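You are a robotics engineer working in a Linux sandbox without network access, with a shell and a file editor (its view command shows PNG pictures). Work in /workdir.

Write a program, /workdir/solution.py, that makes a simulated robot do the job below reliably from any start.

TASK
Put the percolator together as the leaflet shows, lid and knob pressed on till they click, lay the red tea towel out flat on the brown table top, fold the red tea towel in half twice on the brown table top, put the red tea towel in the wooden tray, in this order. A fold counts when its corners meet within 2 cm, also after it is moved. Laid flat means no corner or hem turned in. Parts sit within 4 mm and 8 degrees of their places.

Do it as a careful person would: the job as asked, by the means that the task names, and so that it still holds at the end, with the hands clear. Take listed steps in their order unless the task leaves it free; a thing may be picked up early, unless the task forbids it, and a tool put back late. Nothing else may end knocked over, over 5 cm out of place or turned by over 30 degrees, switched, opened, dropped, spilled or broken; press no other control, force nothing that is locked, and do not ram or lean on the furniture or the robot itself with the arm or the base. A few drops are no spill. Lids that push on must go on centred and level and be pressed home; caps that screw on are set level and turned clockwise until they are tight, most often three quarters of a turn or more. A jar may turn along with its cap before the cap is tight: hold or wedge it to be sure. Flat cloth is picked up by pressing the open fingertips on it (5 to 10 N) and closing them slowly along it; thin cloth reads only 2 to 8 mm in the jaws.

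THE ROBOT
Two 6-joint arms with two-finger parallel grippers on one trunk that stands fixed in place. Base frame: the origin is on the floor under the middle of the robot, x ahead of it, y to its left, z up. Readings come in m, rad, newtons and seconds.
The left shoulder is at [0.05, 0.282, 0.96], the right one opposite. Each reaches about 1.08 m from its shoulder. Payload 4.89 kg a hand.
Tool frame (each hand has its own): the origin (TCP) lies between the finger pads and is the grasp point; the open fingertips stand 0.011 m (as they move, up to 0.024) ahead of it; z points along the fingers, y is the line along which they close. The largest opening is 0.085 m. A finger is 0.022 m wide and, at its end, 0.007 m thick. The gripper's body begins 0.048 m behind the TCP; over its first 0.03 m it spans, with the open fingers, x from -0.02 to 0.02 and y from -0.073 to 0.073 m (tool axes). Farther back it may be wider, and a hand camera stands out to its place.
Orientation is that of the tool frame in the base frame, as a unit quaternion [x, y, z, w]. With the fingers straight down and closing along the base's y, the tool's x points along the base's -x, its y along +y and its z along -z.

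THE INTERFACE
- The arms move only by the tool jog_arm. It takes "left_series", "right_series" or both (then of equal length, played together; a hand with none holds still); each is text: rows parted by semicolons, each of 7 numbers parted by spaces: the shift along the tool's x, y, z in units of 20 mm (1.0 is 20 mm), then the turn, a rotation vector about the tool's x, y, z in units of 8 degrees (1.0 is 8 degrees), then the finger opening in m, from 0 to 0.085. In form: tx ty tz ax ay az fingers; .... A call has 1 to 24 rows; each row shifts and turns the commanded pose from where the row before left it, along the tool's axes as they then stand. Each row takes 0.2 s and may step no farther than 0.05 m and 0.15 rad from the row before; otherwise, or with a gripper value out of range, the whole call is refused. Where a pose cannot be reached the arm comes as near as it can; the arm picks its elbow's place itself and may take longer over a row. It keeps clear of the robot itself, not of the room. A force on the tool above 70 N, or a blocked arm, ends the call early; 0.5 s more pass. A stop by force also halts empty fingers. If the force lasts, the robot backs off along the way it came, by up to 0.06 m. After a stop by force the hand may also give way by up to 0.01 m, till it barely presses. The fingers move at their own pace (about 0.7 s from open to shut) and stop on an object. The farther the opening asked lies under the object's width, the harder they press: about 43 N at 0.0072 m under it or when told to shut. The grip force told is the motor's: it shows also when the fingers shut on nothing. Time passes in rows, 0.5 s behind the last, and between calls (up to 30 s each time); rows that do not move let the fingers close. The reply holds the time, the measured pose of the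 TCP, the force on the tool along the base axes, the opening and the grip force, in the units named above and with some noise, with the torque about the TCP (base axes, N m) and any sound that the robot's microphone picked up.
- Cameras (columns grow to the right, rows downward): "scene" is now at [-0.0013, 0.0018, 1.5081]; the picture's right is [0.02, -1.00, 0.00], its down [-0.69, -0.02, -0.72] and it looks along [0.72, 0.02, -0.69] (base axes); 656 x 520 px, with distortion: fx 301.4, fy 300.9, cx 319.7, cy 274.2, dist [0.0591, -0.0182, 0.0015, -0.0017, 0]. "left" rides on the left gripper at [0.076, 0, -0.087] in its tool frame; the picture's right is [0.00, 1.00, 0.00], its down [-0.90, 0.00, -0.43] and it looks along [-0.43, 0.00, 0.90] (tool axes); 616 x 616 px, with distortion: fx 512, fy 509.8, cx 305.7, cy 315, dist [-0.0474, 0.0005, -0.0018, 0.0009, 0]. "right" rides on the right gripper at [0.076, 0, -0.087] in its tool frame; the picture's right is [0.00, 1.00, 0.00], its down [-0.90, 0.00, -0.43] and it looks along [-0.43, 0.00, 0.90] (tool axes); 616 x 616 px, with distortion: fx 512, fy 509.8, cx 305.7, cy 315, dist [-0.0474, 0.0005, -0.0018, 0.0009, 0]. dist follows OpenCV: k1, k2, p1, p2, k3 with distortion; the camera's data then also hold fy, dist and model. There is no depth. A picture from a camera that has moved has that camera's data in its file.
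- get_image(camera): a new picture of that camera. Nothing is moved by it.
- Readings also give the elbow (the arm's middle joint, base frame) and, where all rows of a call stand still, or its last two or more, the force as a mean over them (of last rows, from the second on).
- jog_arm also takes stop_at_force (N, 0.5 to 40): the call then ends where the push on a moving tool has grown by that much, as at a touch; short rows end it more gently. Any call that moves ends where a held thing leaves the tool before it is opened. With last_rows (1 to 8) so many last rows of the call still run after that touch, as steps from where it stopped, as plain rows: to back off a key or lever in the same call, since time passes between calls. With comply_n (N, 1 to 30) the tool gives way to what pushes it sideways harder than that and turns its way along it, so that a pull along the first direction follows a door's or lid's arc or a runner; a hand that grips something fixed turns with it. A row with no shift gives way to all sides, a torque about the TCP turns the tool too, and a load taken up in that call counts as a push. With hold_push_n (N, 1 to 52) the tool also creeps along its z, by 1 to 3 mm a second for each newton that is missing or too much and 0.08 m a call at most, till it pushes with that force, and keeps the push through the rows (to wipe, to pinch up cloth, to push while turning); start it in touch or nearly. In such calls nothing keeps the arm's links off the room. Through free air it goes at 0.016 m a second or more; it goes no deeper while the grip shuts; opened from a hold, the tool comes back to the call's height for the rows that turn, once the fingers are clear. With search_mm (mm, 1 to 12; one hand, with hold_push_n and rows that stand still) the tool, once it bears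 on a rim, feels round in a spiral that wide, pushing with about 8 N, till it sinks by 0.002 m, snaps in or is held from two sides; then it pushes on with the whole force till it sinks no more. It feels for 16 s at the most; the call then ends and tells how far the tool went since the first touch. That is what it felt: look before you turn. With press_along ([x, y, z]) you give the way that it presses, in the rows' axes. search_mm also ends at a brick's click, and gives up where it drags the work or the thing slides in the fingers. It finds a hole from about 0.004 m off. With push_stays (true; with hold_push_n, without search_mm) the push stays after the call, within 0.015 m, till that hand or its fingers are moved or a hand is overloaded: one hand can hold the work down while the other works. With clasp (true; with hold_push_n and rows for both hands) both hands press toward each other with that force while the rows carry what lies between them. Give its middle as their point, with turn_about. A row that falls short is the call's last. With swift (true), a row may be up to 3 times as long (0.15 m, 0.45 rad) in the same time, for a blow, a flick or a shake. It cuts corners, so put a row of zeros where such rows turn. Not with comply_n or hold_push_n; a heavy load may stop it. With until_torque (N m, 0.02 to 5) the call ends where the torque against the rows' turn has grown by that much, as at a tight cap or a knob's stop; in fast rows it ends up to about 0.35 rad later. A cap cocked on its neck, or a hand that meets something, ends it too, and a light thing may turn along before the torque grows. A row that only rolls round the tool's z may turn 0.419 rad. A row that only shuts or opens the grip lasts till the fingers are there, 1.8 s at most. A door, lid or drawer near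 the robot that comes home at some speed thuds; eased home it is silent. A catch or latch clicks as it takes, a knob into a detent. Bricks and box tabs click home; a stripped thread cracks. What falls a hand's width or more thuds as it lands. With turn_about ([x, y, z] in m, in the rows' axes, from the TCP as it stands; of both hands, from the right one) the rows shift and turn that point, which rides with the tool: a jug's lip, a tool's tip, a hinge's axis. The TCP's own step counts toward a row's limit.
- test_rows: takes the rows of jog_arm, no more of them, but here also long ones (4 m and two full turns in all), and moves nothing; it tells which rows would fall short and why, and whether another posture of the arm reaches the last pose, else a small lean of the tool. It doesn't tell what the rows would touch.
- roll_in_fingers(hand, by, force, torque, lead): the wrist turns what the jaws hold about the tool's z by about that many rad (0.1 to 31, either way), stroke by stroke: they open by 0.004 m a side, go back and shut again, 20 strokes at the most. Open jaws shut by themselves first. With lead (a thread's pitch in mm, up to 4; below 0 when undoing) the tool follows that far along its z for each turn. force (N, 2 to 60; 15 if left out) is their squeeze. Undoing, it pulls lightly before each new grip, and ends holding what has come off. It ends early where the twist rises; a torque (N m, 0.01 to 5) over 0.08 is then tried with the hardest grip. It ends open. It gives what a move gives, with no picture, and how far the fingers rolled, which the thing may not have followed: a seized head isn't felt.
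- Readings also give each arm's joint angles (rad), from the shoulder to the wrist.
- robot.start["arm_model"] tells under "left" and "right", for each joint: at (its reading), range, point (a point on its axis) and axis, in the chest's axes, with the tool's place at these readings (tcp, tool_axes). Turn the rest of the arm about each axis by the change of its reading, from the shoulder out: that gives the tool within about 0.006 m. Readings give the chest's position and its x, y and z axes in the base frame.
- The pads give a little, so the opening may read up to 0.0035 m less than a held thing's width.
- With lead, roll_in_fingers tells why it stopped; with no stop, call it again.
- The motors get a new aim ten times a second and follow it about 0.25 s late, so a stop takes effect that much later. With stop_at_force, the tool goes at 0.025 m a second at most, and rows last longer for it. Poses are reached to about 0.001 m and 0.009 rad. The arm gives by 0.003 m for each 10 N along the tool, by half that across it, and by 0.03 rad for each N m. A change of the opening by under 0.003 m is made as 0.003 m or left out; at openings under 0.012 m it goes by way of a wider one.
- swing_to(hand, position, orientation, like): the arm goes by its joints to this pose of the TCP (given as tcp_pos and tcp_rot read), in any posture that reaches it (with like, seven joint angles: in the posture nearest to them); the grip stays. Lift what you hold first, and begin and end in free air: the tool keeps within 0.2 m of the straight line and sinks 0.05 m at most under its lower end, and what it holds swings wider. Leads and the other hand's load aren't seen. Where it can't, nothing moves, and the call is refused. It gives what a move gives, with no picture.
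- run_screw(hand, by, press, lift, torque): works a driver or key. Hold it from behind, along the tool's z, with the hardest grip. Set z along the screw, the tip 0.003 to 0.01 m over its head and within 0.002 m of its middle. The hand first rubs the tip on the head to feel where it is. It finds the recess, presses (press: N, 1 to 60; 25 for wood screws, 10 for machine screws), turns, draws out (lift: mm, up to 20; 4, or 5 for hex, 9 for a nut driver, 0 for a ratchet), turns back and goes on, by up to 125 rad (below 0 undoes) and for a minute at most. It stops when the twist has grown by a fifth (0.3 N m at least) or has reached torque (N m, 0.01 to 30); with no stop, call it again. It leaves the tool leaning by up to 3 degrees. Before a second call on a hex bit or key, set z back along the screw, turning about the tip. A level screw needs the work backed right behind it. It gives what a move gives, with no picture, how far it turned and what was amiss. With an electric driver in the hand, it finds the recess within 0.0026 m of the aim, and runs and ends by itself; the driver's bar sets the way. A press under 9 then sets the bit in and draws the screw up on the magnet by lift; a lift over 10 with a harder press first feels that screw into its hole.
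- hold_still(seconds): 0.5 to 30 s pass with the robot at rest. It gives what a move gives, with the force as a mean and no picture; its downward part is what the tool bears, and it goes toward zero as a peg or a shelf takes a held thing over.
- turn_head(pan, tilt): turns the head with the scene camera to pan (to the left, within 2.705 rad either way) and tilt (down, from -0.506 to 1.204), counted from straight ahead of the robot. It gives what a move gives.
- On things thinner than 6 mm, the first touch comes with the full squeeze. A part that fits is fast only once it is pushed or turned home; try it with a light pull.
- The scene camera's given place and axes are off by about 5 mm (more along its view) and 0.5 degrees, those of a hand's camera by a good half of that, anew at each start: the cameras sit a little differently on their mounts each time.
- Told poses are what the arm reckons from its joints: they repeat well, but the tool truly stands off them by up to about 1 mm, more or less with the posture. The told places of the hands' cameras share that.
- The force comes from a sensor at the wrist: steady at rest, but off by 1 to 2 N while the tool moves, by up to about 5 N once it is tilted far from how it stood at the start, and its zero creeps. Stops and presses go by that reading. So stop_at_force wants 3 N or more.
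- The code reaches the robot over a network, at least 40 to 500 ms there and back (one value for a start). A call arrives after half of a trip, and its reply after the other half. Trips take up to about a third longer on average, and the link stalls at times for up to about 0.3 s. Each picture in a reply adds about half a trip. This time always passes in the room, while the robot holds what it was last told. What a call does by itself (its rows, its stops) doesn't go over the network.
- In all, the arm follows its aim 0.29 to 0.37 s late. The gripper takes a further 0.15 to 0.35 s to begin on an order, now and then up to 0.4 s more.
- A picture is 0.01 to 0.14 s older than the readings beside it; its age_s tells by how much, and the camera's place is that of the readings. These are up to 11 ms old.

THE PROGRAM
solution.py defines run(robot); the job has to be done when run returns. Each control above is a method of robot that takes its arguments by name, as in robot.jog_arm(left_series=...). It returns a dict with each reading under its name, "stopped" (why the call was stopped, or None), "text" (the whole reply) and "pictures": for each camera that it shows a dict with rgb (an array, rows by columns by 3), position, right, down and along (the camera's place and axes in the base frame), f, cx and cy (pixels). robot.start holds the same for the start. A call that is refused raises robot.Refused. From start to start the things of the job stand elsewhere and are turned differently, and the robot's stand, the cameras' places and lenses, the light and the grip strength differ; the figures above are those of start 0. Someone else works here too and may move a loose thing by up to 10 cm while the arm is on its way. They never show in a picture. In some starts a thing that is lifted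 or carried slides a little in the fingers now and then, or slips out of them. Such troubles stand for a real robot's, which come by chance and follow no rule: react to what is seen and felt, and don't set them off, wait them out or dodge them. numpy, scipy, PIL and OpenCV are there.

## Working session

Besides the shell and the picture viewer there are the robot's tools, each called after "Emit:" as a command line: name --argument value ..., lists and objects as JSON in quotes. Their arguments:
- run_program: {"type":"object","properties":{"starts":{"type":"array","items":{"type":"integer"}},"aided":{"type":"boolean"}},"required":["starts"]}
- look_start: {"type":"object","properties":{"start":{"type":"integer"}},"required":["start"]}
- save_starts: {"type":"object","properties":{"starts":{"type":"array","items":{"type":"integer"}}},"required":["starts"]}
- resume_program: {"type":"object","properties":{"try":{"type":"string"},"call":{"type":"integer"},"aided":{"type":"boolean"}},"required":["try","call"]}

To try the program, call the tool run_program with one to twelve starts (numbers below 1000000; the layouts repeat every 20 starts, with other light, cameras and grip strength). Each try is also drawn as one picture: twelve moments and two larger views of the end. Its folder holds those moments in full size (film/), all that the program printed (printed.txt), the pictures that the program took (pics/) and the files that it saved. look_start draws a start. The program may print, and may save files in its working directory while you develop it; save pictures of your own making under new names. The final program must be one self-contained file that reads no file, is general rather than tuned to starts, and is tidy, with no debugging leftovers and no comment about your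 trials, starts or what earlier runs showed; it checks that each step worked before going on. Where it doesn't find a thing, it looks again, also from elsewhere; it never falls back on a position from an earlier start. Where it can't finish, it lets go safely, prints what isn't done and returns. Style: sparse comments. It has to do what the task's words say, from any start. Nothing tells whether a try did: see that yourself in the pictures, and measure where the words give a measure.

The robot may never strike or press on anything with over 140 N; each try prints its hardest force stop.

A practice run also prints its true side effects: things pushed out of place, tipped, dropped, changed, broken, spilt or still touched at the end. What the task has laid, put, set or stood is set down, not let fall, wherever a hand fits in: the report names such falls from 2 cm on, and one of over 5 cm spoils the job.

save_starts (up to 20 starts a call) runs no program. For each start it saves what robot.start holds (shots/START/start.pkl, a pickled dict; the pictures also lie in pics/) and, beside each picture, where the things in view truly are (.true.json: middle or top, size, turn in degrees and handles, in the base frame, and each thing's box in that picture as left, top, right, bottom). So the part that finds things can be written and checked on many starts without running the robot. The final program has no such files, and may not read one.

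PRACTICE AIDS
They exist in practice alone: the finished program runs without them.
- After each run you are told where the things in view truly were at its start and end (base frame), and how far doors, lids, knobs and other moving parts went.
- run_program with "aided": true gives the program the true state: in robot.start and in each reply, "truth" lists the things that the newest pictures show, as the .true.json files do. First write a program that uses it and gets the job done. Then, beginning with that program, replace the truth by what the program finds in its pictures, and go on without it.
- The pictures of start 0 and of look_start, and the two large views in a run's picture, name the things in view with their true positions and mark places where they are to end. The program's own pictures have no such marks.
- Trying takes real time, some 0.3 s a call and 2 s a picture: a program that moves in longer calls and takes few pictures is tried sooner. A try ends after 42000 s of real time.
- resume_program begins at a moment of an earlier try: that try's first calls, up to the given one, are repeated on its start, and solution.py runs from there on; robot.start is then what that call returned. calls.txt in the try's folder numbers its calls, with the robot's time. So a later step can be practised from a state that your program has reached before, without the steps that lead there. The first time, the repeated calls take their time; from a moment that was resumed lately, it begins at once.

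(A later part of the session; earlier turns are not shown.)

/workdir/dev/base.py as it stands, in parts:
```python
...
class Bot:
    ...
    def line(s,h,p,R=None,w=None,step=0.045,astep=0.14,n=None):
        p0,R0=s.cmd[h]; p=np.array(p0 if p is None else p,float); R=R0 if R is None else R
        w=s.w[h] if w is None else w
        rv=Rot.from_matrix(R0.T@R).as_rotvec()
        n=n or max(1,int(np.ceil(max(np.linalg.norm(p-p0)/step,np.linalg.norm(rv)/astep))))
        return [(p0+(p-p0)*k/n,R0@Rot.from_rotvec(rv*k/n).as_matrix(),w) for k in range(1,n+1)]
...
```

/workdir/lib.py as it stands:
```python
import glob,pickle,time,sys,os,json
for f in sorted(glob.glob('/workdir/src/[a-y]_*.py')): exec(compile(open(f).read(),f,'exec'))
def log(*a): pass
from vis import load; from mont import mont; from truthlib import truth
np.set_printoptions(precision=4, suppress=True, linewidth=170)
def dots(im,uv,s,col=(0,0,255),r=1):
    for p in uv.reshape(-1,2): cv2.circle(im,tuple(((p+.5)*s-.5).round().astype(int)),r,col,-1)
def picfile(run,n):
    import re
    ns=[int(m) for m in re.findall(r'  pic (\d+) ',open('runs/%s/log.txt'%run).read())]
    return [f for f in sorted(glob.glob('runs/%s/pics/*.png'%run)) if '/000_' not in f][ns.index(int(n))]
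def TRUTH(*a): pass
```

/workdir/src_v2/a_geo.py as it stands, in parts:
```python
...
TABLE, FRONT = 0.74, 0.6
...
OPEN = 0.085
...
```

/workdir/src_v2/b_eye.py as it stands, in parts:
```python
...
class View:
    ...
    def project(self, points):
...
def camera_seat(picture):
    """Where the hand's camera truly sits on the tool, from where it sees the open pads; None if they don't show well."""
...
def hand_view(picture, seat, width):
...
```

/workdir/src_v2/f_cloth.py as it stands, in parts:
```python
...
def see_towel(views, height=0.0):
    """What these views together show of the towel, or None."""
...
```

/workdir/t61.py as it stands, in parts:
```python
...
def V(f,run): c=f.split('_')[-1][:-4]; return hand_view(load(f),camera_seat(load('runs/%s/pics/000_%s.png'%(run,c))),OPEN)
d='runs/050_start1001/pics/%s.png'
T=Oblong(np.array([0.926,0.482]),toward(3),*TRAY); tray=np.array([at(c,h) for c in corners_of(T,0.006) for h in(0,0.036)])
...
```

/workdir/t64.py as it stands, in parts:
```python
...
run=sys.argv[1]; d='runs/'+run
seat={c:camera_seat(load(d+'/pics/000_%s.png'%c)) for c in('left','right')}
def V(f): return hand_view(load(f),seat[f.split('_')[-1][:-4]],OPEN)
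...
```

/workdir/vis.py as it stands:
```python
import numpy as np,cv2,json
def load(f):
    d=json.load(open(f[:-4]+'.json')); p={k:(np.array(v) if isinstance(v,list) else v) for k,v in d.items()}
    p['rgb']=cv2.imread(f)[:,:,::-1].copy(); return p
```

View /workdir/runs/061_start1045/film.png

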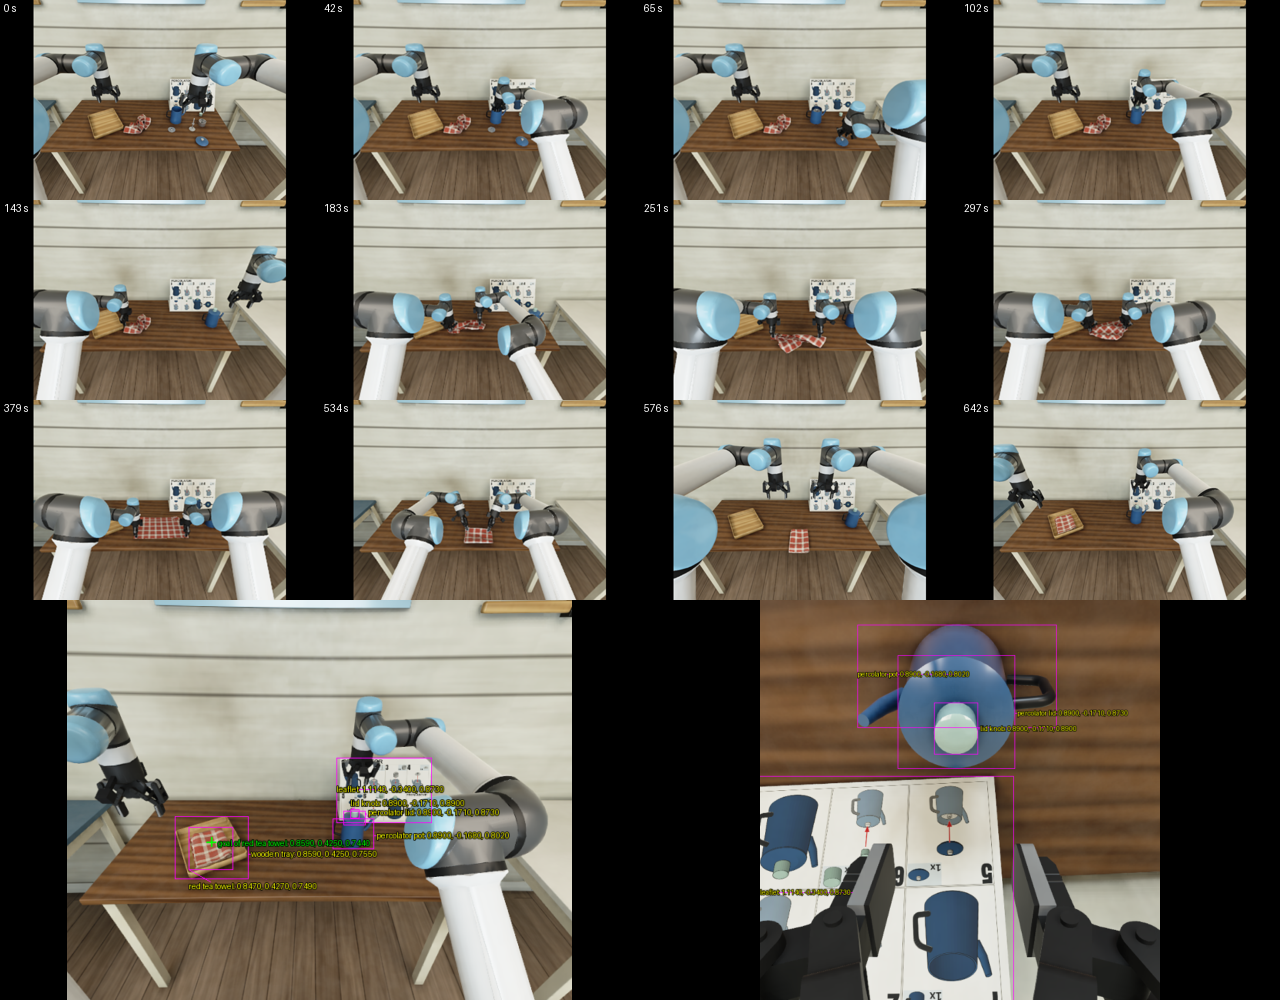

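```bash
cd /workdir && cat > t70.py <<'E'
from lib import *
d='runs/061_start1045'
seat={c:camera_seat(load(d+'/pics/000_%s.png'%c)) for c in('left','right')}
def V(f): return hand_view(load(f),seat[f.split('_')[-1][:-4]],OPEN)
ims=[]
for n in ('324_left','325_right','344_left'):
    v=V(d+'/pics/%s.png'%n); s=see_towel([v],0.012); c=s.centre
    xs,ys=np.meshgrid(np.linspace(0.15,-0.15,600),np.linspace(0.15,-0.15,600),indexing='ij')
    uv=v.project(np.dstack([c[0]+xs,c[1]+ys,np.full(xs.shape,TABLE+0.006)])).astype(np.float32)
    im=cv2.remap(v.rgb,uv,None,cv2.INTER_CUBIC)[:,:,::-1].copy(); im=cv2.convertScaleAbs(im,alpha=1.5)
    cv2.putText(im,n,(5,20),0,0.7,(255,255,255),2); cv2.line(im,(20,40),(60,40),(255,255,255),2); cv2.putText(im,'20 mm',(65,45),0,0.5,(255,255,255),1); ims.append(im); print(n,v.pos,c)
cv2.imwrite('v/a.png',np.hstack(ims))
E
python3 t70.py; python3 t64.py 061_start1037 all >/dev/null; cp v/a.png v/s1037.png; python3 t64.py 061_start1038 all > /dev/null; cp v/a.png v/s1038.png; python3 t70.py
```

```text
324_left [0.5801 0.1073 1.2109] [ 0.6904 -0.0197]
325_right [ 0.5796 -0.1504  1.2107] [ 0.6902 -0.0231]
344_left [0.6213 0.4052 1.1777] [0.8498 0.4264]
324_left [0.5801 0.1073 1.2109] [ 0.6904 -0.0197]
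325_right [ 0.5796 -0.1504  1.2107] [ 0.6902 -0.0231]
344_left [0.6213 0.4052 1.1777] [0.8498 0.4264]
```

View /workdir/v/a.png

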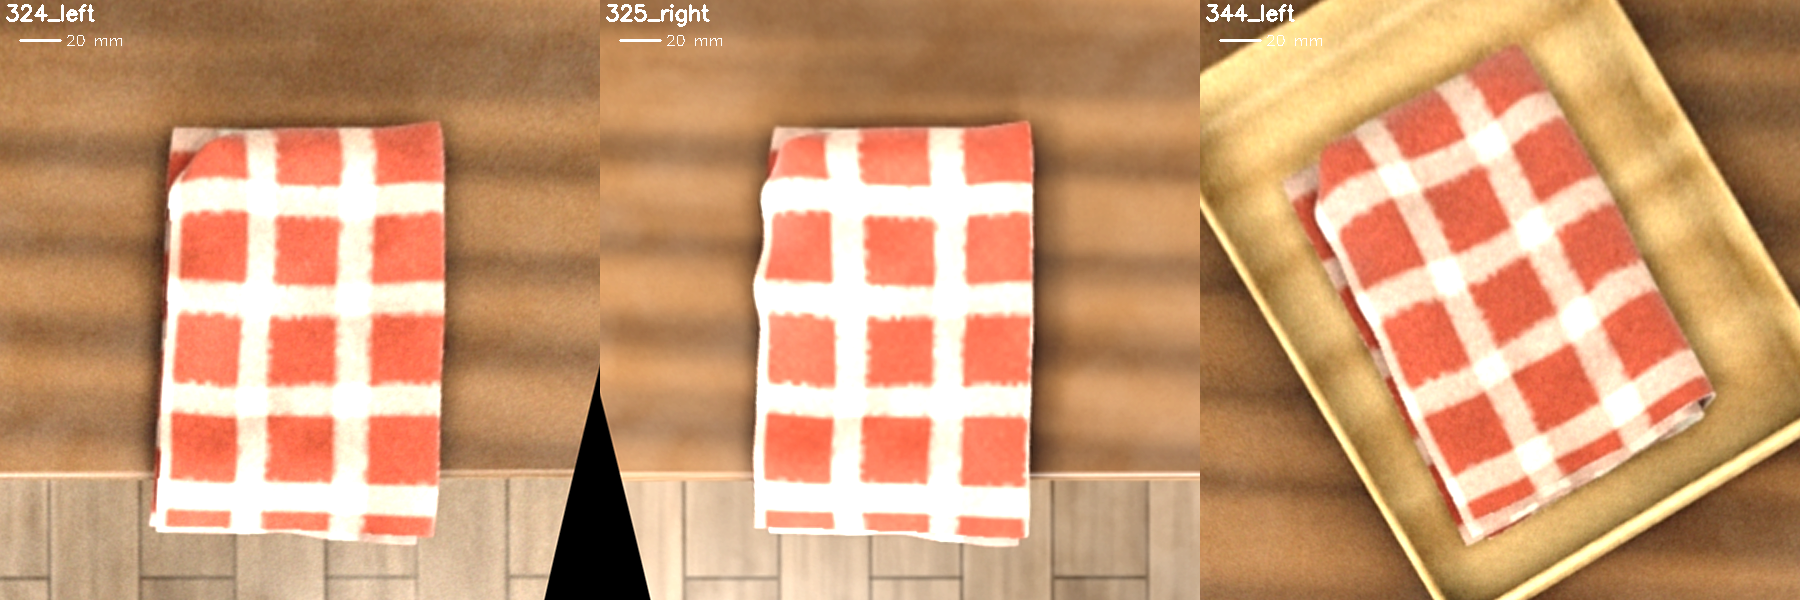

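View /workdir/v/s1037.png

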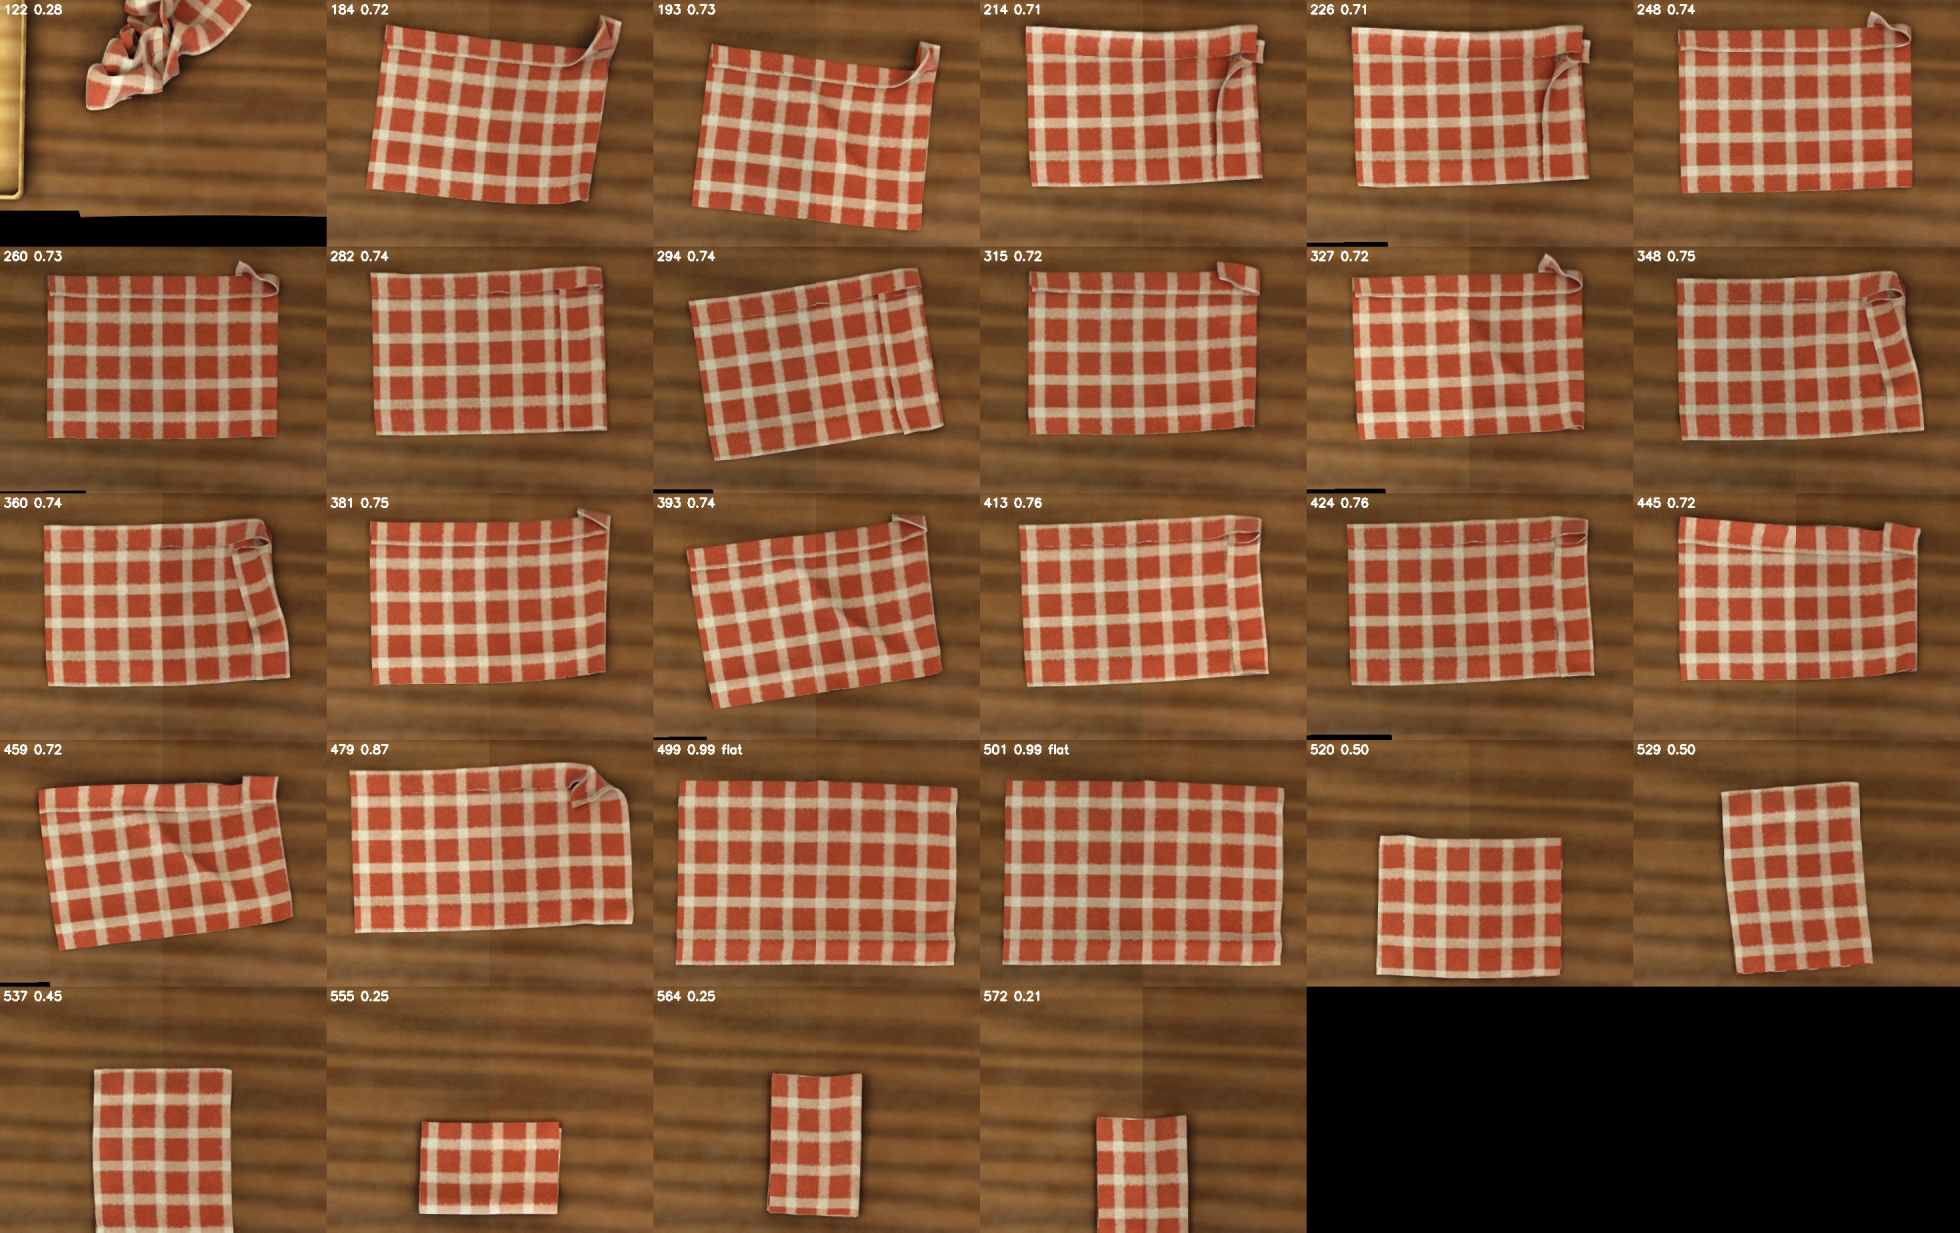

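View /workdir/v/s1038.png

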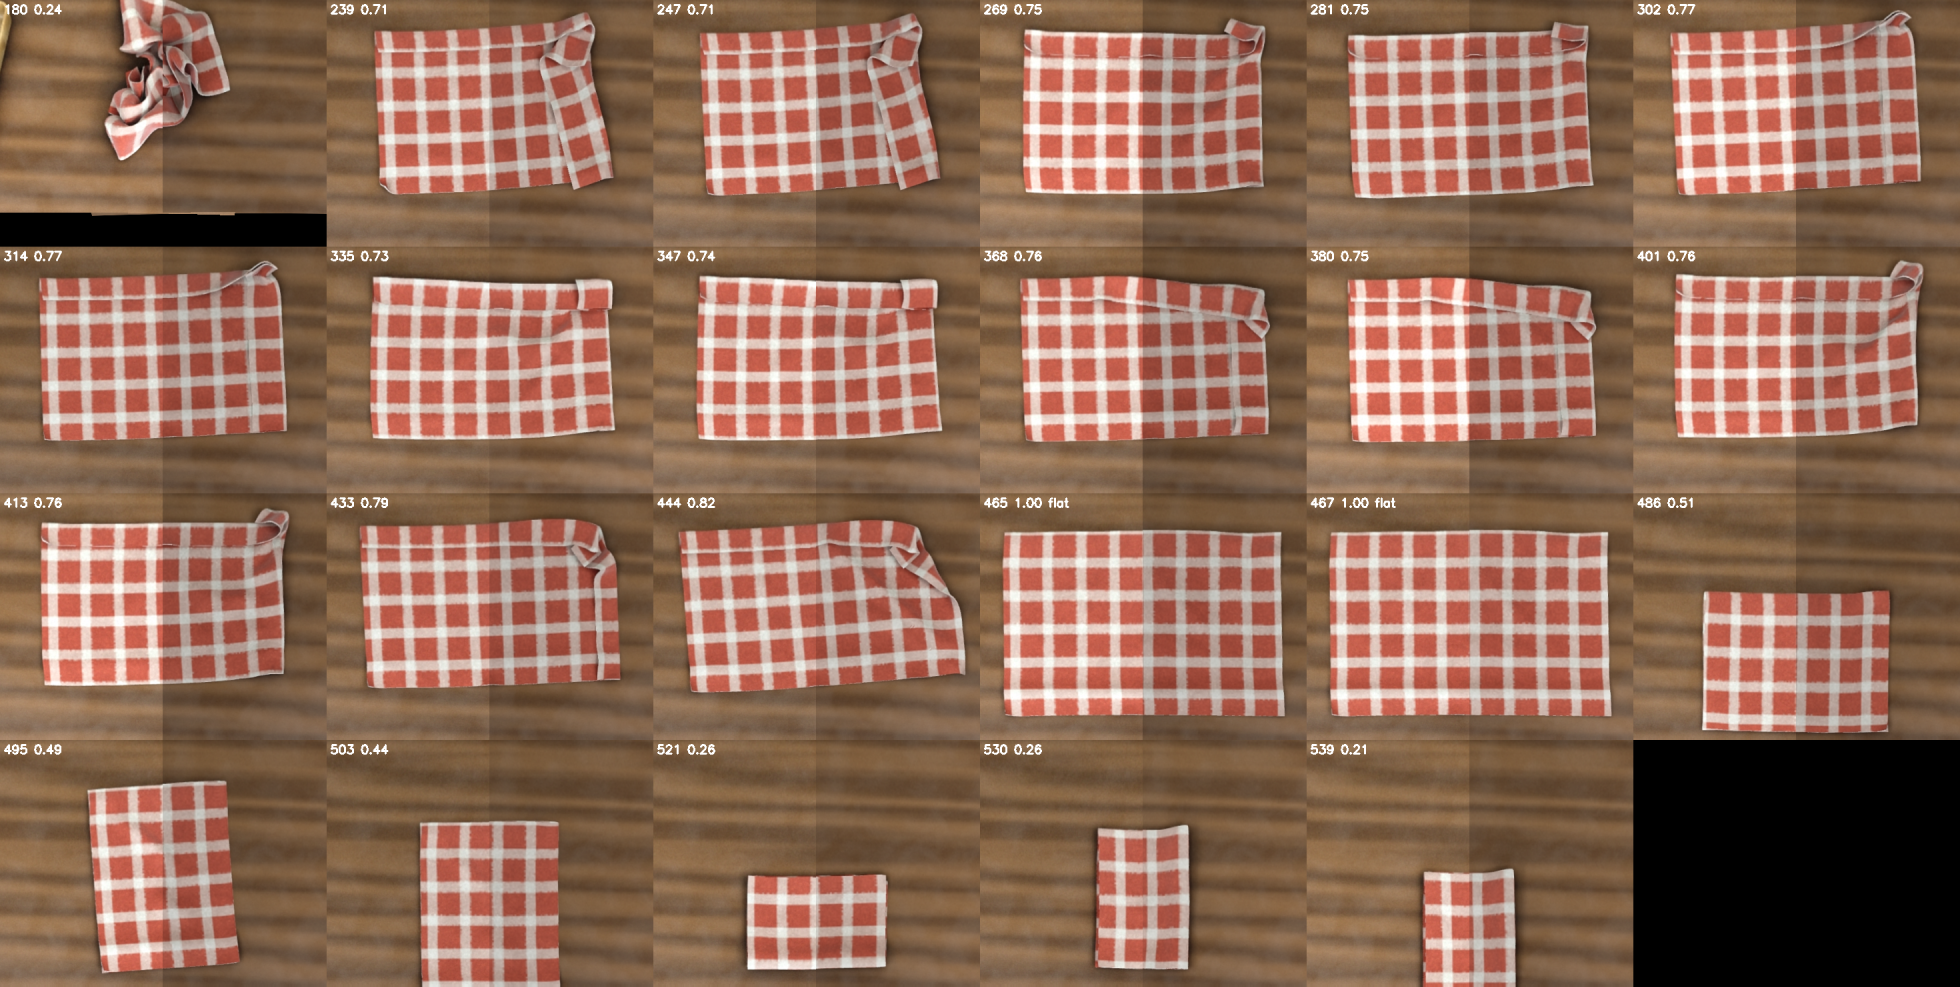

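```bash
cd /workdir && cp -r src src_v3; cat res2.py; cat src/g_towel.py; sed -n 185,200p runs/061_start1037/calls.txt | cut -c1-150
```

```text
# res.py RUN devfile : builds solution.py for resume_program (embeds arm model, camera seats, pot and tray)
import sys,re
exec(open('lib.py').read())
run='runs/'+sys.argv[1]; n=int(run.split('start')[-1])%20
st=pickle.load(open('shots/%d/start.pkl'%n,'rb'))
seats={c:[a.tolist() for a in camera_seat(load(run+'/pics/000_%s.png'%c))] for c in('left','right')}

pot,spout='[0.85,-0.44,0.74]','0.0'
T=truth(n)['wooden tray inside']
def plain(o):
    if isinstance(o,dict): return {k:plain(v) for k,v in o.items()}
    return o.tolist() if hasattr(o,'tolist') else o
pre='''
_MODEL=%r
_SEATS=%r
def resumed(robot):
    global camera_seat
    spy=Spy(robot); start=dict(robot.hold_still(seconds=0.5)); start['arm_model']=_MODEL; start['pictures']={'left':'left','right':'right'}
    spy.start=start; camera_seat=lambda c:[np.array(a) for a in _SEATS[c]]
    rig=Rig(spy)
    for h in (rig.left,rig.right): h.asked=min(OPEN,h.width) if h.width>0.009 else 0
    pot=Assembly(rig); pot.places[POT.name]=np.array(%s); pot.spout=%s; pot.done=list(PARTS)
    towel=Towel(rig,pot.pot_posts()); towel.tray=Oblong(np.array(%r),toward(%r),*TRAY); towel.centre=np.array([0.77,0.0])
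    return rig,pot,towel
'''%(plain(st['arm_model']),seats,pot,spout,T['top'][:2],T['yaw']+90)
src=''.join(open(f).read() for f in sorted(glob.glob('src/[a-y]_*.py')))
open('solution.py','w').write(src+open('dev/dbg.py').read()+pre+open(sys.argv[2]).read())


# Handling cloth

SPAN, INSET, FLAP, HOLDS = 0.044, 0.013, 0.045, 0.001
# spot: where the jaws shut; sweep: how far they travel to it while they shut; R: the tool's axes; span: the opening before;
# rise: how much higher the inner finger stands than the outer one, which travels
Pinch = namedtuple("Pinch", "spot sweep R span rise")


    """The towel has to be looked at anew."""


def flat3(xy):
    return np.r_[xy[:2], 0.0]


def facing(camera_side, lean=0.0):
    """Fingers down with the camera toward this side, leaning by lean away from it."""
    return tool(heading(-np.asarray(camera_side)), lean)


def on_tips(xy, R, height, width=0.0):
    """The TCP's place for the fingertips at this place and height over the table."""
    return at(xy - R[:2, 2] * tip_ahead(width), height + tip_drop(R, width))


def trailing(R, way, degrees):
    """The tool tipped so that its fingertips lag behind on this way."""
    return turn(flat3(left_of(way)), degrees) @ R


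def shutting(pinch, share, height):
    """The tool's pose when this share of the pinch is made."""
    tilt = np.arcsin(np.clip(pinch.rise / (pinch.span * (1 - share) + 0.01), -0.35, 0.35))
    R = trailing(pinch.R, -pinch.sweep, np.degrees(tilt))
    return on_tips(pinch.spot - pinch.sweep * (1 - share), R, height, pinch.span * (1 - share)), R


class ClothHands:
    def __init__(self, rig, posts):
        self.rig, self.hands, self.posts = rig, (rig.left, rig.right), posts
        self.tray, self.tray_from_afar, self.centre, self.holders = None, None, np.array([0.88, 0.1]), []

    @property
    def free(self):
        return [hand for hand in self.hands if hand not in self.holders]

    def fly(self, goals):
        """Takes the free hands to their poses from above; one that has none gets out of the way."""
        routes = {}
        for hand in self.free:
            pos, R, width = goals.get(hand) or (at((0.6, 0.45 * hand.side), 0.36), tool(), OPEN)
            height = 0.22 if min(pos[1], hand.pos[1]) < self.posts[0][1] + 0.2 else 0.12
            routes[hand] = [hand.leaning(at(hand.pos, max(hand.pos[2] - TABLE, height)), hand.R),
                            (*hand.leaning(at(pos, max(pos[2] - TABLE, height)), R), width), (pos, R)]
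        if routes and not self.rig.glide(routes):
            for hand in self.free:
                hand.move((hand.pos + [-0.02, 0.08 * hand.side, 0.05],), hand.leaning(at((0.62, 0.4 * hand.side), 0.3), tool()))
            raise Again("the way was blocked")

    def overlook(self, centre):
        x = np.clip(centre[0] - 0.075, 0.66, 0.72)
        R = tool(0, np.clip(np.degrees(np.arctan((centre[0] - 0.075 - x) / 0.47)), 0, 25))
        y = np.clip(centre[1], -0.15, 0.25)
        self.fly({hand: (*hand.leaning(at((x, y + 0.13 * hand.side), 0.38), R), OPEN) for hand in self.free})
        return [hand.look() for hand in self.free]

    def survey(self):
        for retry in (self.centre, (0.78, 0.0), (0.95, 0.1), (0.85, 0.35), (0.8, -0.2)):
            sight = see_towel(self.overlook(retry))
            if sight and not sight.whole and not self.holders:
                sight = see_towel(self.overlook(sight.centre))
            if sight:
                self.centre = sight.centre
                log("sight", sight.whole, sight.centre, [(t.at.round(3).tolist(), round(t.angle), round(t.score, 2)) for t in sight.tips], TRUTH("red tea towel"))
                return sight
        raise Trouble("the towel was not found")

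    def find_tray(self):
        """Notes where the tray stands; gives the view of it."""
        self.tray_from_afar = self.rig.scene()
        guess = see_tray(self.tray_from_afar)
        for x, y in ([guess.centre] if guess else []) + [(0.87, 0.42), (0.87, 0.62), (0.87, 0.25)]:
            self.fly({self.rig.left: (at((min(x - 0.1, 0.76), y), 0.36), tool(0, 8), OPEN)})
            view = self.rig.left.look()
            self.tray = see_tray(view)
            if self.tray:
                return view
        raise Trouble("the tray was not found")

    def tray_has_moved(self):
        """Follows the tray with the head's camera, which tells a change of place better than the place itself."""
        view = self.rig.scene()
        shift = shift_of(self.tray, self.tray_from_afar, view)
        log("tray shift", shift)
        self.tray, self.tray_from_afar = self.tray._replace(centre=self.tray.centre + shift), view
        return norm(shift) > 0.005

    def rim(self):
        corners = corners_of(self.tray)
        return np.vstack([np.linspace(a, b, 30) for a, b in zip(corners, np.roll(corners, 1, 0))])

    def room(self, depth=1.0):
        """The span of y in which the hands are clear of the percolator and of the tray, up to this x."""
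        rim = self.rim()
        return self.posts[0][1] + 0.16, min(rim[rim[:, 0] < depth, 1].min(initial=1) - 0.03, 0.3)

    def obstacles(self):
        return self.posts + [(*p, 0.002, 0.03) for p in self.rim()]

    def fits(self, hand, pinch):
        posts = self.obstacles() + [(*pinch.spot, 5, -0.006)]
        first, last = shutting(pinch, 0, 0), shutting(pinch, 1, 0)
        return (min(pinch.spot[0], (pinch.spot - 2 * pinch.sweep)[0]) > FRONT + 0.016
                and min(clearance(*first, pinch.span, posts), clearance(*last, 0, posts)) > 0.003
                and hand.reaches((first[0] + UP * 0.1, first[1]), first, last))

    def aim(self, hand, spot, sweep, sides, span=SPAN, leans=(0, 10, -10, 20, -20, 30, -30), rise=0):
        """A pinch there that the hand can make, with its camera toward one of these sides."""
        options = (Pinch(spot, sweep, facing(side, lean), span, rise) for lean in leans for side in sides)
        return next((pinch for pinch in options if self.fits(hand, pinch)), None)

    def level(self, pinches):
        """Rocks the open jaws on the cloth, to feel how much higher it lies under the inner finger."""
        def rock(rises):
            rows = {}
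            for hand, p in pinches.items():
                pos, R = shutting(p._replace(rise=rises[hand]), 0, 0)
                spin = Rot.from_matrix(hand.R.T @ R).as_rotvec()
                rows[hand] = [(hand.pos + flat3(pos - hand.pos) * s, hand.R @ Rot.from_rotvec(spin * s).as_matrix(), p.span)
                              for s in np.minimum(np.arange(1, 10) / 3, 1)]
            self.rig.play(rows, hold_push_n=7)
            return {hand: hand.pos[2] + 0.0001 * hand.force[2] - tip_drop(hand.R, p.span) for hand, p in pinches.items()}

        outer, inner = rock(dict.fromkeys(pinches, 0.006)), rock(dict.fromkeys(pinches, -0.005))
        rises = {}
        for hand, p in pinches.items():
            rise = np.clip(inner[hand] - outer[hand], -0.005, 0.006)
            rises[hand] = next((r for r in (rise, rise / 2, rise / 4) if hand.reaches(shutting(p._replace(rise=r), 1, 0.02))), 0)
        log("level", [round(r * 1000, 1) for r in rises.values()], [round((z - TABLE) * 1000, 1) for z in outer.values()])
        rock(rises)
        return {hand: p._replace(rise=rises[hand]) for hand, p in pinches.items()}

    def shut(self, pinches, push, start):
        """Presses the fingertips on the cloth and shuts them along it; the fingers follow their orders two rows after the arm."""
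        rows = {}
        for hand, p in pinches.items():
            first = np.clip(1 - hand.width / p.span, 0, 1)
            shares = np.r_[[first] * start, np.linspace(first, 1, 10)[1:], 1, 1, 1]
            lift = UP * (hand.pos - shutting(p, first, -0.002 * first)[0])[2]
            poses = [shutting(p, made, -0.002 * made) for made in shares]
            rows[hand] = [(pos + lift, R, p.span * (1 - asked)) for (pos, R), asked in zip(poses, shares[2:])]
        return self.rig.play(rows, hold_push_n=push)

    def come_down(self, pinches, sight):
        """Brings the open fingertips down to the cloth, if it still lies as it was seen."""
        self.fly({hand: (*shutting(p, 0, 0.07), p.span) for hand, p in pinches.items()})
        if any(has_moved(sight, hand.look(), p.spot) for hand, p in pinches.items()):
            raise Again("the towel was moved")
        self.rig.glide({hand: [shutting(p, 0, 0.007)] for hand, p in pinches.items()}, speed=0.07)

    def pinch(self, pinches, sight, push=7):
        """Pinches the cloth up; True if each of these hands holds it."""
        self.come_down(pinches, sight)
        SHOT("over", pinches)
        if any(p.sweep.any() for p in pinches.values()):
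            pinches = self.level(pinches)
        for start in (8, 4, 4):
            if self.shut(pinches, push, start):
                break
        SHOT("shut", pinches)
        self.rig.glide({hand: [(hand.pos + UP * (0.006 + 0.0005 * push), None, 0)] for hand in pinches}, speed=0.05)
        SHOT("lifted", pinches)
        self.holders += [hand for hand in pinches if hand.width > HOLDS]
        return all(hand in self.holders for hand in pinches)

    def carry(self, routes, **options):
        """Moves the hands that hold the towel, and makes sure that they still do."""
        arrived = self.rig.glide(routes, **options)
        held = [hand for hand in self.holders if hand.width > HOLDS]
        if held != self.holders:
            self.holders = held
            raise Again("the towel slipped")
        return arrived

    def lead(self, routes, speed):
        if not self.carry(routes, speed=speed):
            raise Again("the way was blocked")

    def hang(self, ends, upright, way, run, height, lean):
        """Lifts the towel and wheels it round to where a lay along this way begins."""
        axes = {hand: trailing(upright[hand], way, lean) for hand in ends}
        first, last = np.array([hand.pos for hand in ends]), np.array([on_tips(end - way * run, axes[hand], height) for hand, end in ends.items()])
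        before, after = first - first.mean(0), last - last.mean(0)
        spin = (heading(after[0]) - heading(before[0]) + 180) % 360 - 180
        routes = {hand: [hand.leaning(hand.pos + UP * 0.04, hand.R)] for hand in ends}
        for s, risen in ((0.2, 0.6), (0.45, 1), (0.7, 1), (1, 1)):
            places = (1 - s) * (first.mean(0) + before @ turn(UP, spin * s).T) + s * (last.mean(0) + after @ turn(UP, spin * (s - 1)).T)
            places[:, 2] = first[:, 2] + (last - first)[:, 2] * risen
            for i, hand in enumerate(ends):
                R = axes_of((1 - s) * hand.angles(first[i], hand.R) + s * hand.angles(last[i], axes[hand]))
                routes[hand].append(hand.leaning(places[i], R))
        self.lead(routes, 0.15)
        self.rig.wait()
        SCENE("hung", ends)

    def stretch(self):
        """Draws the hands apart till the cloth is taut; gives their distance."""
        left, right = self.hands
        spare = (0.45 - norm(left.pos - right.pos)) / 2
        self.carry({hand: [(hand.pos + Y * hand.side * spare,)] for hand in self.hands}, speed=0.01, ease=0, stop_at_force=4)
        log("taut", norm(left.pos - right.pos), left.force, right.force)
        return norm(left.pos - right.pos)

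    def sweep(self, ends, upright, way, steps, speed=0.12):
        """Leads the hands along the way to their ends; a step is (distance before the end, height, lean)."""
        def pose(hand, back, height, lean):
            R = trailing(upright[hand], way, lean)
            return on_tips(ends[hand] - way * back, R, height), R

        self.lead({hand: [pose(hand, *step) for step in steps] for hand in ends}, speed)

    def let_go(self, hands, side=None, width=0.035):
        """Opens the jaws, toward this side alone if one is given, and draws the hands back."""
        if hands:
            SHOT("down", hands)
            aside = {hand: 0 * UP if side is None else hand.R[:, 1] * np.sign(hand.R[:2, 1] @ side) * width / 2 for hand in hands}
            self.rig.play({hand: [(hand.pos + aside[hand] * s, hand.R, width * s) for s in (0.25, 0.5, 0.75, 1, 1, 1)] for hand in hands})
            self.holders = [hand for hand in self.holders if hand not in hands]
            SHOT("opened", hands)
            self.rig.glide({hand: [(hand.pos - 0.055 * hand.R[:, 2],)] for hand in hands}, speed=0.07)

    def stroke_off(self, ends, upright, way):
        """Lets go of a hem with the outer fingers pressed on it, and strokes it out along the way."""
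        steps = [(0, -20, 0)] * 3 + [(0.001 * i, lean, 0) for i, lean in enumerate((-13, -6, 0, 6, 12), 1)]
        steps += [(0.005 + FLAP * s, 12, SPAN * min(1, 2 * s)) for s in np.linspace(0, 1, 13)[1:]]
        rows = {hand: [] for hand in ends}
        for hand, end in ends.items():
            for on, lean, width in steps:
                R = trailing(upright[hand], way, lean)
                rows[hand].append((on_tips(end + way * (on - width / 2) + Y[:2] * hand.side * 0.06 * on, R, 0.004, width), R, width))
        SHOT("down", ends)
        self.holders = []
        self.rig.play(rows, hold_push_n=4)
        SHOT("smoothed", ends)
        self.rig.glide({hand: [(hand.pos + UP * 0.04,)] for hand in ends}, speed=0.06)

    def iron(self, edge, out):
        """Holds the cloth down with one finger, and strokes out over its edge with the other."""
        strokes = ((hand, self.aim(hand, edge - 0.052 * out, -span / 2 * out, (left_of(out), -left_of(out)), span, rise=-0.001))
                   for span in (0.082, 0.07, 0.058) for hand in sorted(self.hands, key=lambda h: -h.side * edge[1]))
        hand, stroke = next((pair for pair in strokes if pair[1]), (None, None))
        log("iron", edge, out, stroke and stroke.span)
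        if stroke:
            self.fly({hand: (*shutting(stroke, 1, 0.06), 0)})
            hand.move(shutting(stroke, 1, 0.006), speed=0.07)
            SHOT("anchored", [hand])
            shares = np.r_[[1] * 6, np.linspace(1, 0, 15)[1:], 0, 0, 0, 0]
            self.rig.play({hand: [(*shutting(stroke, made, 0.006), stroke.span * (1 - asked)) for made, asked in zip(shares, shares[2:])]},
                          hold_push_n=4)
            SHOT("swept", [hand])
            hand.shift(UP * 0.05, speed=0.06)
185 399.7 s jog_arm
186 403.0 s jog_arm
187 403.3 s get_image
188 403.8 s get_image
189 407.9 s jog_arm
190 408.3 s get_image
191 408.7 s get_image
192 411.1 s jog_arm
193 413.8 s jog_arm
194 416.5 s jog_arm
195 419.2 s jog_arm
196 424.1 s jog_arm
197 426.3 s jog_arm
198 430.4 s jog_arm
199 431.8 s hold_still
200 434.0 s jog_arm
```

```bash
cd /workdir && sed -n 130,329p src/f_cloth.py; cat src/z_run.py full.sh; grep -h "covered\|stretch\|== hem" runs/05[4-9]*/log.txt | cut -c1-110 | head -60
```

```text
    mask, seen, redness = np.ones(PLAN_SIZE, bool), np.zeros(PLAN_SIZE, bool), np.zeros(PLAN_SIZE, np.float32)
    for view in views:
        rgb, shown = plan_of(view, height)
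        cloth, red = cloth_mask(rgb, shown)
        mask &= cloth | ~shown
        seen |= shown
        redness[shown] = red[shown]
    mask = opened(mask & seen, 1)
    if mask.sum() < 1000:
        return None
    mask = filled(mask)
    whole = not (cv2.dilate(mask.astype(np.uint8), disk(3)) & ~seen).any()
    seen[0] = False
    return Sight(mask, seen, whole, on_plan(np.argwhere(mask).mean(0)[::-1]), find_tips(mask, seen, redness))


def oblong(mask):
    a, b, c, _ = on_plan(cv2.boxPoints(cv2.minAreaRect(contour(mask))))
    long, short = sorted((b - a, c - b), key=norm, reverse=True)
    return Oblong((a + c) / 2, unit(long), norm(long), norm(short))


def corners_of(shape, margin=0.0):
    along, across = shape.along * (shape.length / 2 + margin), left_of(shape.along) * (shape.width / 2 + margin)
    return shape.centre + np.array([along + across, along - across, -along - across, across - along])


def has_moved(sight, view, spot):
    """Whether the towel's outline round this spot is no longer where it was seen."""
    rgb, shown = plan_of(view)
    near = on_plan_box(spot - 0.07, spot + 0.07)
    red, yellow, _ = chroma(rgb[near])
    was, both = sight.mask[near].astype(np.uint8), (shown & sight.seen)[near]
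    hue = cv2.blur(yellow - 0.3 * red, (5, 5))
    inside, outside = hue[both & (cv2.erode(was, disk(12)) > 0)], hue[both & (cv2.dilate(was, disk(12)) == 0)]
    if min(len(inside), len(outside)) < 300:
        return False
    cut = (np.percentile(inside, 30) + np.percentile(outside, 70)) / 2
    wrong = max((inside > cut).mean(), (outside < cut).mean())
    log("moved?", round(wrong, 2), round(np.median(inside), 2), round(np.median(outside), 2), len(inside), len(outside))
    return wrong > 0.4


def midline(mask):
    """The near and the far end of the line that halves the towel, square to the two sides that it crosses."""
    shape = oblong(mask)
    along = max((shape.along, -shape.along, left_of(shape.along), -left_of(shape.along)), key=lambda v: v[0])
    points = points_of(mask)
    centre = points.mean(0)
    u, v = (points - centre) @ along, (points - centre) @ left_of(along)
    inner, middle = np.abs(v) < v.max() - 0.02, u[np.abs(v) < 0.025]
    along = unit(along - np.polyfit(v[inner], u[inner], 1)[0] * left_of(along))
    return [centre + along * (middle.mean() + side * len(middle) * 1e-6 / 0.05 / 2) for side in (-1, 1)]


def span_at(mask, point, line, ahead):
    """The middle and the half of the towel's span across this line at the point, as measured a little ahead of it."""
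    points = points_of(mask) - point
    across = points[np.abs(points @ line - ahead) < 0.01] @ left_of(line)
    return point + left_of(line) * across.mean(), len(across) * 1e-6 / 0.02 / 2


def share_shown(sight):
    return sight.mask.sum() * 1e-6 / LENGTH / WIDTH


def is_square(tip, least=-0.15):
    return tip.score > least and abs(tip.angle - 90) < 20


def four_corners(sight):
    """The tips at the near left, near right, far left and far right of a towel that lies mostly open from left to right, or None."""
    shape = oblong(sight.mask)
    if share_shown(sight) < 0.6 or shape.length < 0.33 or abs(shape.along[1]) < 0.8:
        return None
    left = shape.along * np.sign(shape.along[1])
    blunt = [blunt_tip(sight, side * left + near * left_of(left)) for near in (1, -1) for side in (1, -1)]
    return [max([b] + [tip for tip in sight.tips if norm(tip.at - b.at) < 0.03], key=lambda tip: tip.score) for b in blunt]


def lies_flat(sight):
    """Whether the towel shows at its full size, square, and with four clean corners."""
    tips = sight.whole and four_corners(sight)
    if not tips:
        return False
    a, b, c, d = (tip.at for tip in tips)
    log("flat?", round(share_shown(sight), 3), norm([a - b, c - d, a - c, b - d, a - d, b - c]), [(round(t.angle), round(t.score, 2)) for t in tips], TRUTH("red tea towel"))
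    return (share_shown(sight) > 0.94 and norm([a - b, c - d]).min() > LENGTH - 0.014 and norm([a - c, b - d]).min() > WIDTH - 0.014
            and abs(norm(a - d) - norm(b - c)) < 0.02 and all(is_square(tip, -0.45) for tip in tips))


def turned_in(sight, all_round):
    """For each near corner, or each of all four, that is turned in: the place where the outline ends there, and the way out."""
    tips = four_corners(sight)
    if not tips or share_shown(sight) < 0.7:
        return []
    shape, points, found = oblong(sight.mask), points_of(sight.mask), []
    left = shape.along * np.sign(shape.along[1])
    for i, tip in enumerate(tips if all_round else tips[:2]):
        along, across = left * (1, -1)[i % 2], left_of(left) * (1, -1)[i // 2]
        corner = tip.at if is_square(tip) else shape.centre + along * shape.length / 2 + across * shape.width / 2
        short = [not is_square(tip) or is_square(other) and norm(tip.at - other.at) < size - 0.014
                 for other, size in ((tips[i ^ 1], LENGTH), (tips[i ^ 2], WIDTH * all_round))]
        out, inner = unit(along * short[0] + across * short[1]), corner - 0.02 * (along + across)
        line = (points - inner)[np.abs(cross(points - inner, out)) < 0.004] @ out
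        if any(short) and len(line):
            found.append((inner + out * line.max(), out))
    return found


def reach_of(view, corner, out):
    """How far out from this place the sharp lines of the towel's outline and checks extend, as seen against the table."""
    offsets = np.dstack(np.mgrid[-100:101, -100:101]) * 0.0005
    uv = view.project(np.dstack([corner + offsets, np.full(offsets.shape[:2], TABLE)]))
    vivid = 3 * view.tone - 2 * view.tone.mean(2, keepdims=True)
    sharp = (sample(norm(np.abs(slope_of(vivid))), uv) > 75) & view.sees(uv) & (corner[0] + offsets[..., 0] > FRONT + 0.016)
    labels, _ = ndi.label(ndi.binary_dilation(sharp, iterations=5))
    towel = np.bincount(labels[sharp & (offsets @ out < -0.7 * norm(offsets))], minlength=1).argmax()
    return (offsets[sharp & (labels == towel)] @ out).max(initial=-0.05)


def lift_of(views, corner, out):
    """How high a corner stands, from how much farther out it seems to lie in a slanting view than in a steep one."""
    reaches = [reach_of(view, corner, out) for view in views]
    slants = [(corner - view.pos[:2]) @ out / (view.pos[2] - TABLE) for view in views]
    log("lift", corner, np.round(reaches, 4), np.round(slants, 2))
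    return (reaches[1] - reaches[0]) / (slants[1] - slants[0])


def is_folded(sight, length, width, slack=0.0):
    """Whether the outline is a clean oblong of the size that the fold should leave."""
    shape = oblong(sight.mask)
    extra = np.array([shape.length - length, shape.width - width])
    fill = sight.mask.sum() * 1e-6 / shape.length / shape.width
    log("folded?", extra * 1000, round(fill, 3), SPANS(sight), TRUTH("red tea towel"), MEET())
    return sight.whole and -0.022 < extra.min() and extra.max() < 0.018 + slack and fill > 0.87 - slack / width


def see_tray(view):
    """The place where a tray's outline best covers the pale wood in the picture, or None."""
    rgb, seen = plan_of(view, 0.02)
    red, yellow, light, _ = against_wood(rgb, seen)
    pale = np.clip((light - 0.2) * 8, -1, 1) * seen
    pale = cv2.resize(np.where((yellow - 0.3 * red > -0.14) & (red < 0.05), pale, np.minimum(pale, 0)).astype(np.float32),
                      None, fx=1 / 3, fy=1 / 3, interpolation=cv2.INTER_AREA)
    offsets = (np.dstack(np.mgrid[-70:71, -70:71])) * 0.003
    best, tray = 0.3, None
    for along in toward(np.arange(-90, 90, 3)):
        outside = np.maximum(np.abs(offsets @ along) - TRAY[0] / 2, np.abs(offsets @ left_of(along)) - TRAY[1] / 2)
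        rim = np.where(np.abs(outside) < 0.025, -np.sign(outside), 0.2 * (outside < 0)).astype(np.float32)
        score = cv2.filter2D(pale, -1, rim / np.abs(rim).sum(), borderType=cv2.BORDER_CONSTANT)
        _, top, _, pixel = cv2.minMaxLoc(score)
        if top > best:
            best, tray = top, Oblong(on_plan(np.array(pixel) * 3 + 1), along, *TRAY)
    if tray is None:
        return None

    def moved(by):
        return Oblong(tray.centre + by[:2], toward(heading(tray.along) + np.degrees(by[2])), *TRAY)

    def rim_edges(by):
        corners = corners_of(moved(by))
        points = np.vstack([np.linspace(a, b, 24)[2:-2] for a, b in zip(corners, np.roll(corners, 1, 0))])
        tangents = np.repeat(unit(np.roll(corners, 1, 0) - corners), 20, 0)
        return np.c_[points, np.full(80, TABLE + 0.034)], np.c_[tangents, np.zeros(80)], np.ones(80)

    by, share = fit_edges(view, rim_edges, np.zeros(3), [0.02, 0.02, 0.05], (18, 10, 5, 3))
    log("tray", tray.centre, best, moved(by), share)
    return moved(by) if share > 0.4 else tray


def shift_of(tray, before, now):
    """How far the tray's rim has gone between two pictures from the same place."""
    rim = cv2.polylines(np.zeros(PLAN_SIZE, np.uint8), [((corners_of(tray) - PLAN_AT) * 1000).astype(np.int32)[:, ::-1]], True, 1, 70)
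    slopes = [slope_of(chroma(plan_of(view, 0.02)[0])[2]) for view in (before, now)]
    first, second = (np.fft.fft2(slope / np.maximum(np.abs(slope), 3) * weight) for slope, weight in zip(slopes, (rim, 1)))
    match = np.roll(np.fft.ifft2(second * first.conj()).real, 110, (0, 1))[:221, :221]
    return (np.array(np.unravel_index(match.argmax(), match.shape)) - 110) * 0.001


def edge_near(view, place, out):
    """How far out from this place the towel's edge lies, as the first sharp step that is met from outside; None if there is none."""
    steps = np.arange(0.04, -0.03, -0.0005)
    lines = place + steps[:, None] * out + np.linspace(-0.005, 0.005, 9)[:, None, None] * left_of(out)
    uv = view.project(np.dstack([lines, np.full(lines.shape[:2], TABLE + 0.003)]))
    tone = sample(view.tone, uv)
    sharp = (norm(tone[:, 2:] - tone[:, :-2]) > 1) & view.sees(uv[:, 2:]) & view.sees(uv[:, :-2])
    found = steps[2:][sharp.argmax(1)][sharp.any(1)]
    return np.median(found) if len(found) > 5 else None


def corner_near(view, guess, ahead, aside):
    """The towel's corner that points ahead and aside, as a close view shows it near the guess; else the guess."""
    corner = guess
    for out, other, inset in ((ahead, aside, 0.022), (aside, ahead, 0.012), (ahead, aside, 0.012)):
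        step = edge_near(view, corner - inset * other, out)
        if step is None:
            return guess
        corner = corner + step * out
    return corner


def run(robot):
    rig = Rig(robot)
    worker = percolator = Assembly(rig)
    undone = ["the percolator is put together", "the towel lies folded in the tray", "the percolator is back in its place"]
    try:
        percolator.run()
        home = percolator.make_room()
        log("STATE", percolator.places[POT.name].tolist(), percolator.spout)
        undone.pop(0)
        worker = Towel(rig, percolator.pot_posts())
        worker.run()
        undone.pop(0)
        worker.fly({})
        worker = percolator
        percolator.slide(home)
        print("Done.")
    except (Trouble, Again, robot.Refused) as why:
        print("Stopped: %s. Not done: %s." % (why, "; ".join(undone)))
        with suppress(Trouble, Again, robot.Refused):
            worker.put_down()
    with suppress(robot.Refused):
        rig.glide({hand: [hand.leaning(at(hand.pos, max(hand.pos[2] - TABLE, 0.3)), hand.R)] for hand in (rig.left, rig.right)})
#!/bin/bash
# full.sh CAP : dev build of the whole program
cd /workdir; cat src/[a-z]_*.py dev/dbg.py dev/r2.py > solution.py; echo "CAP=${1:-900}" >> solution.py; python3 -m pyflakes solution.py 2>/dev/null; python3 -c "import ast;ast.parse(open('solution.py').read())"
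```

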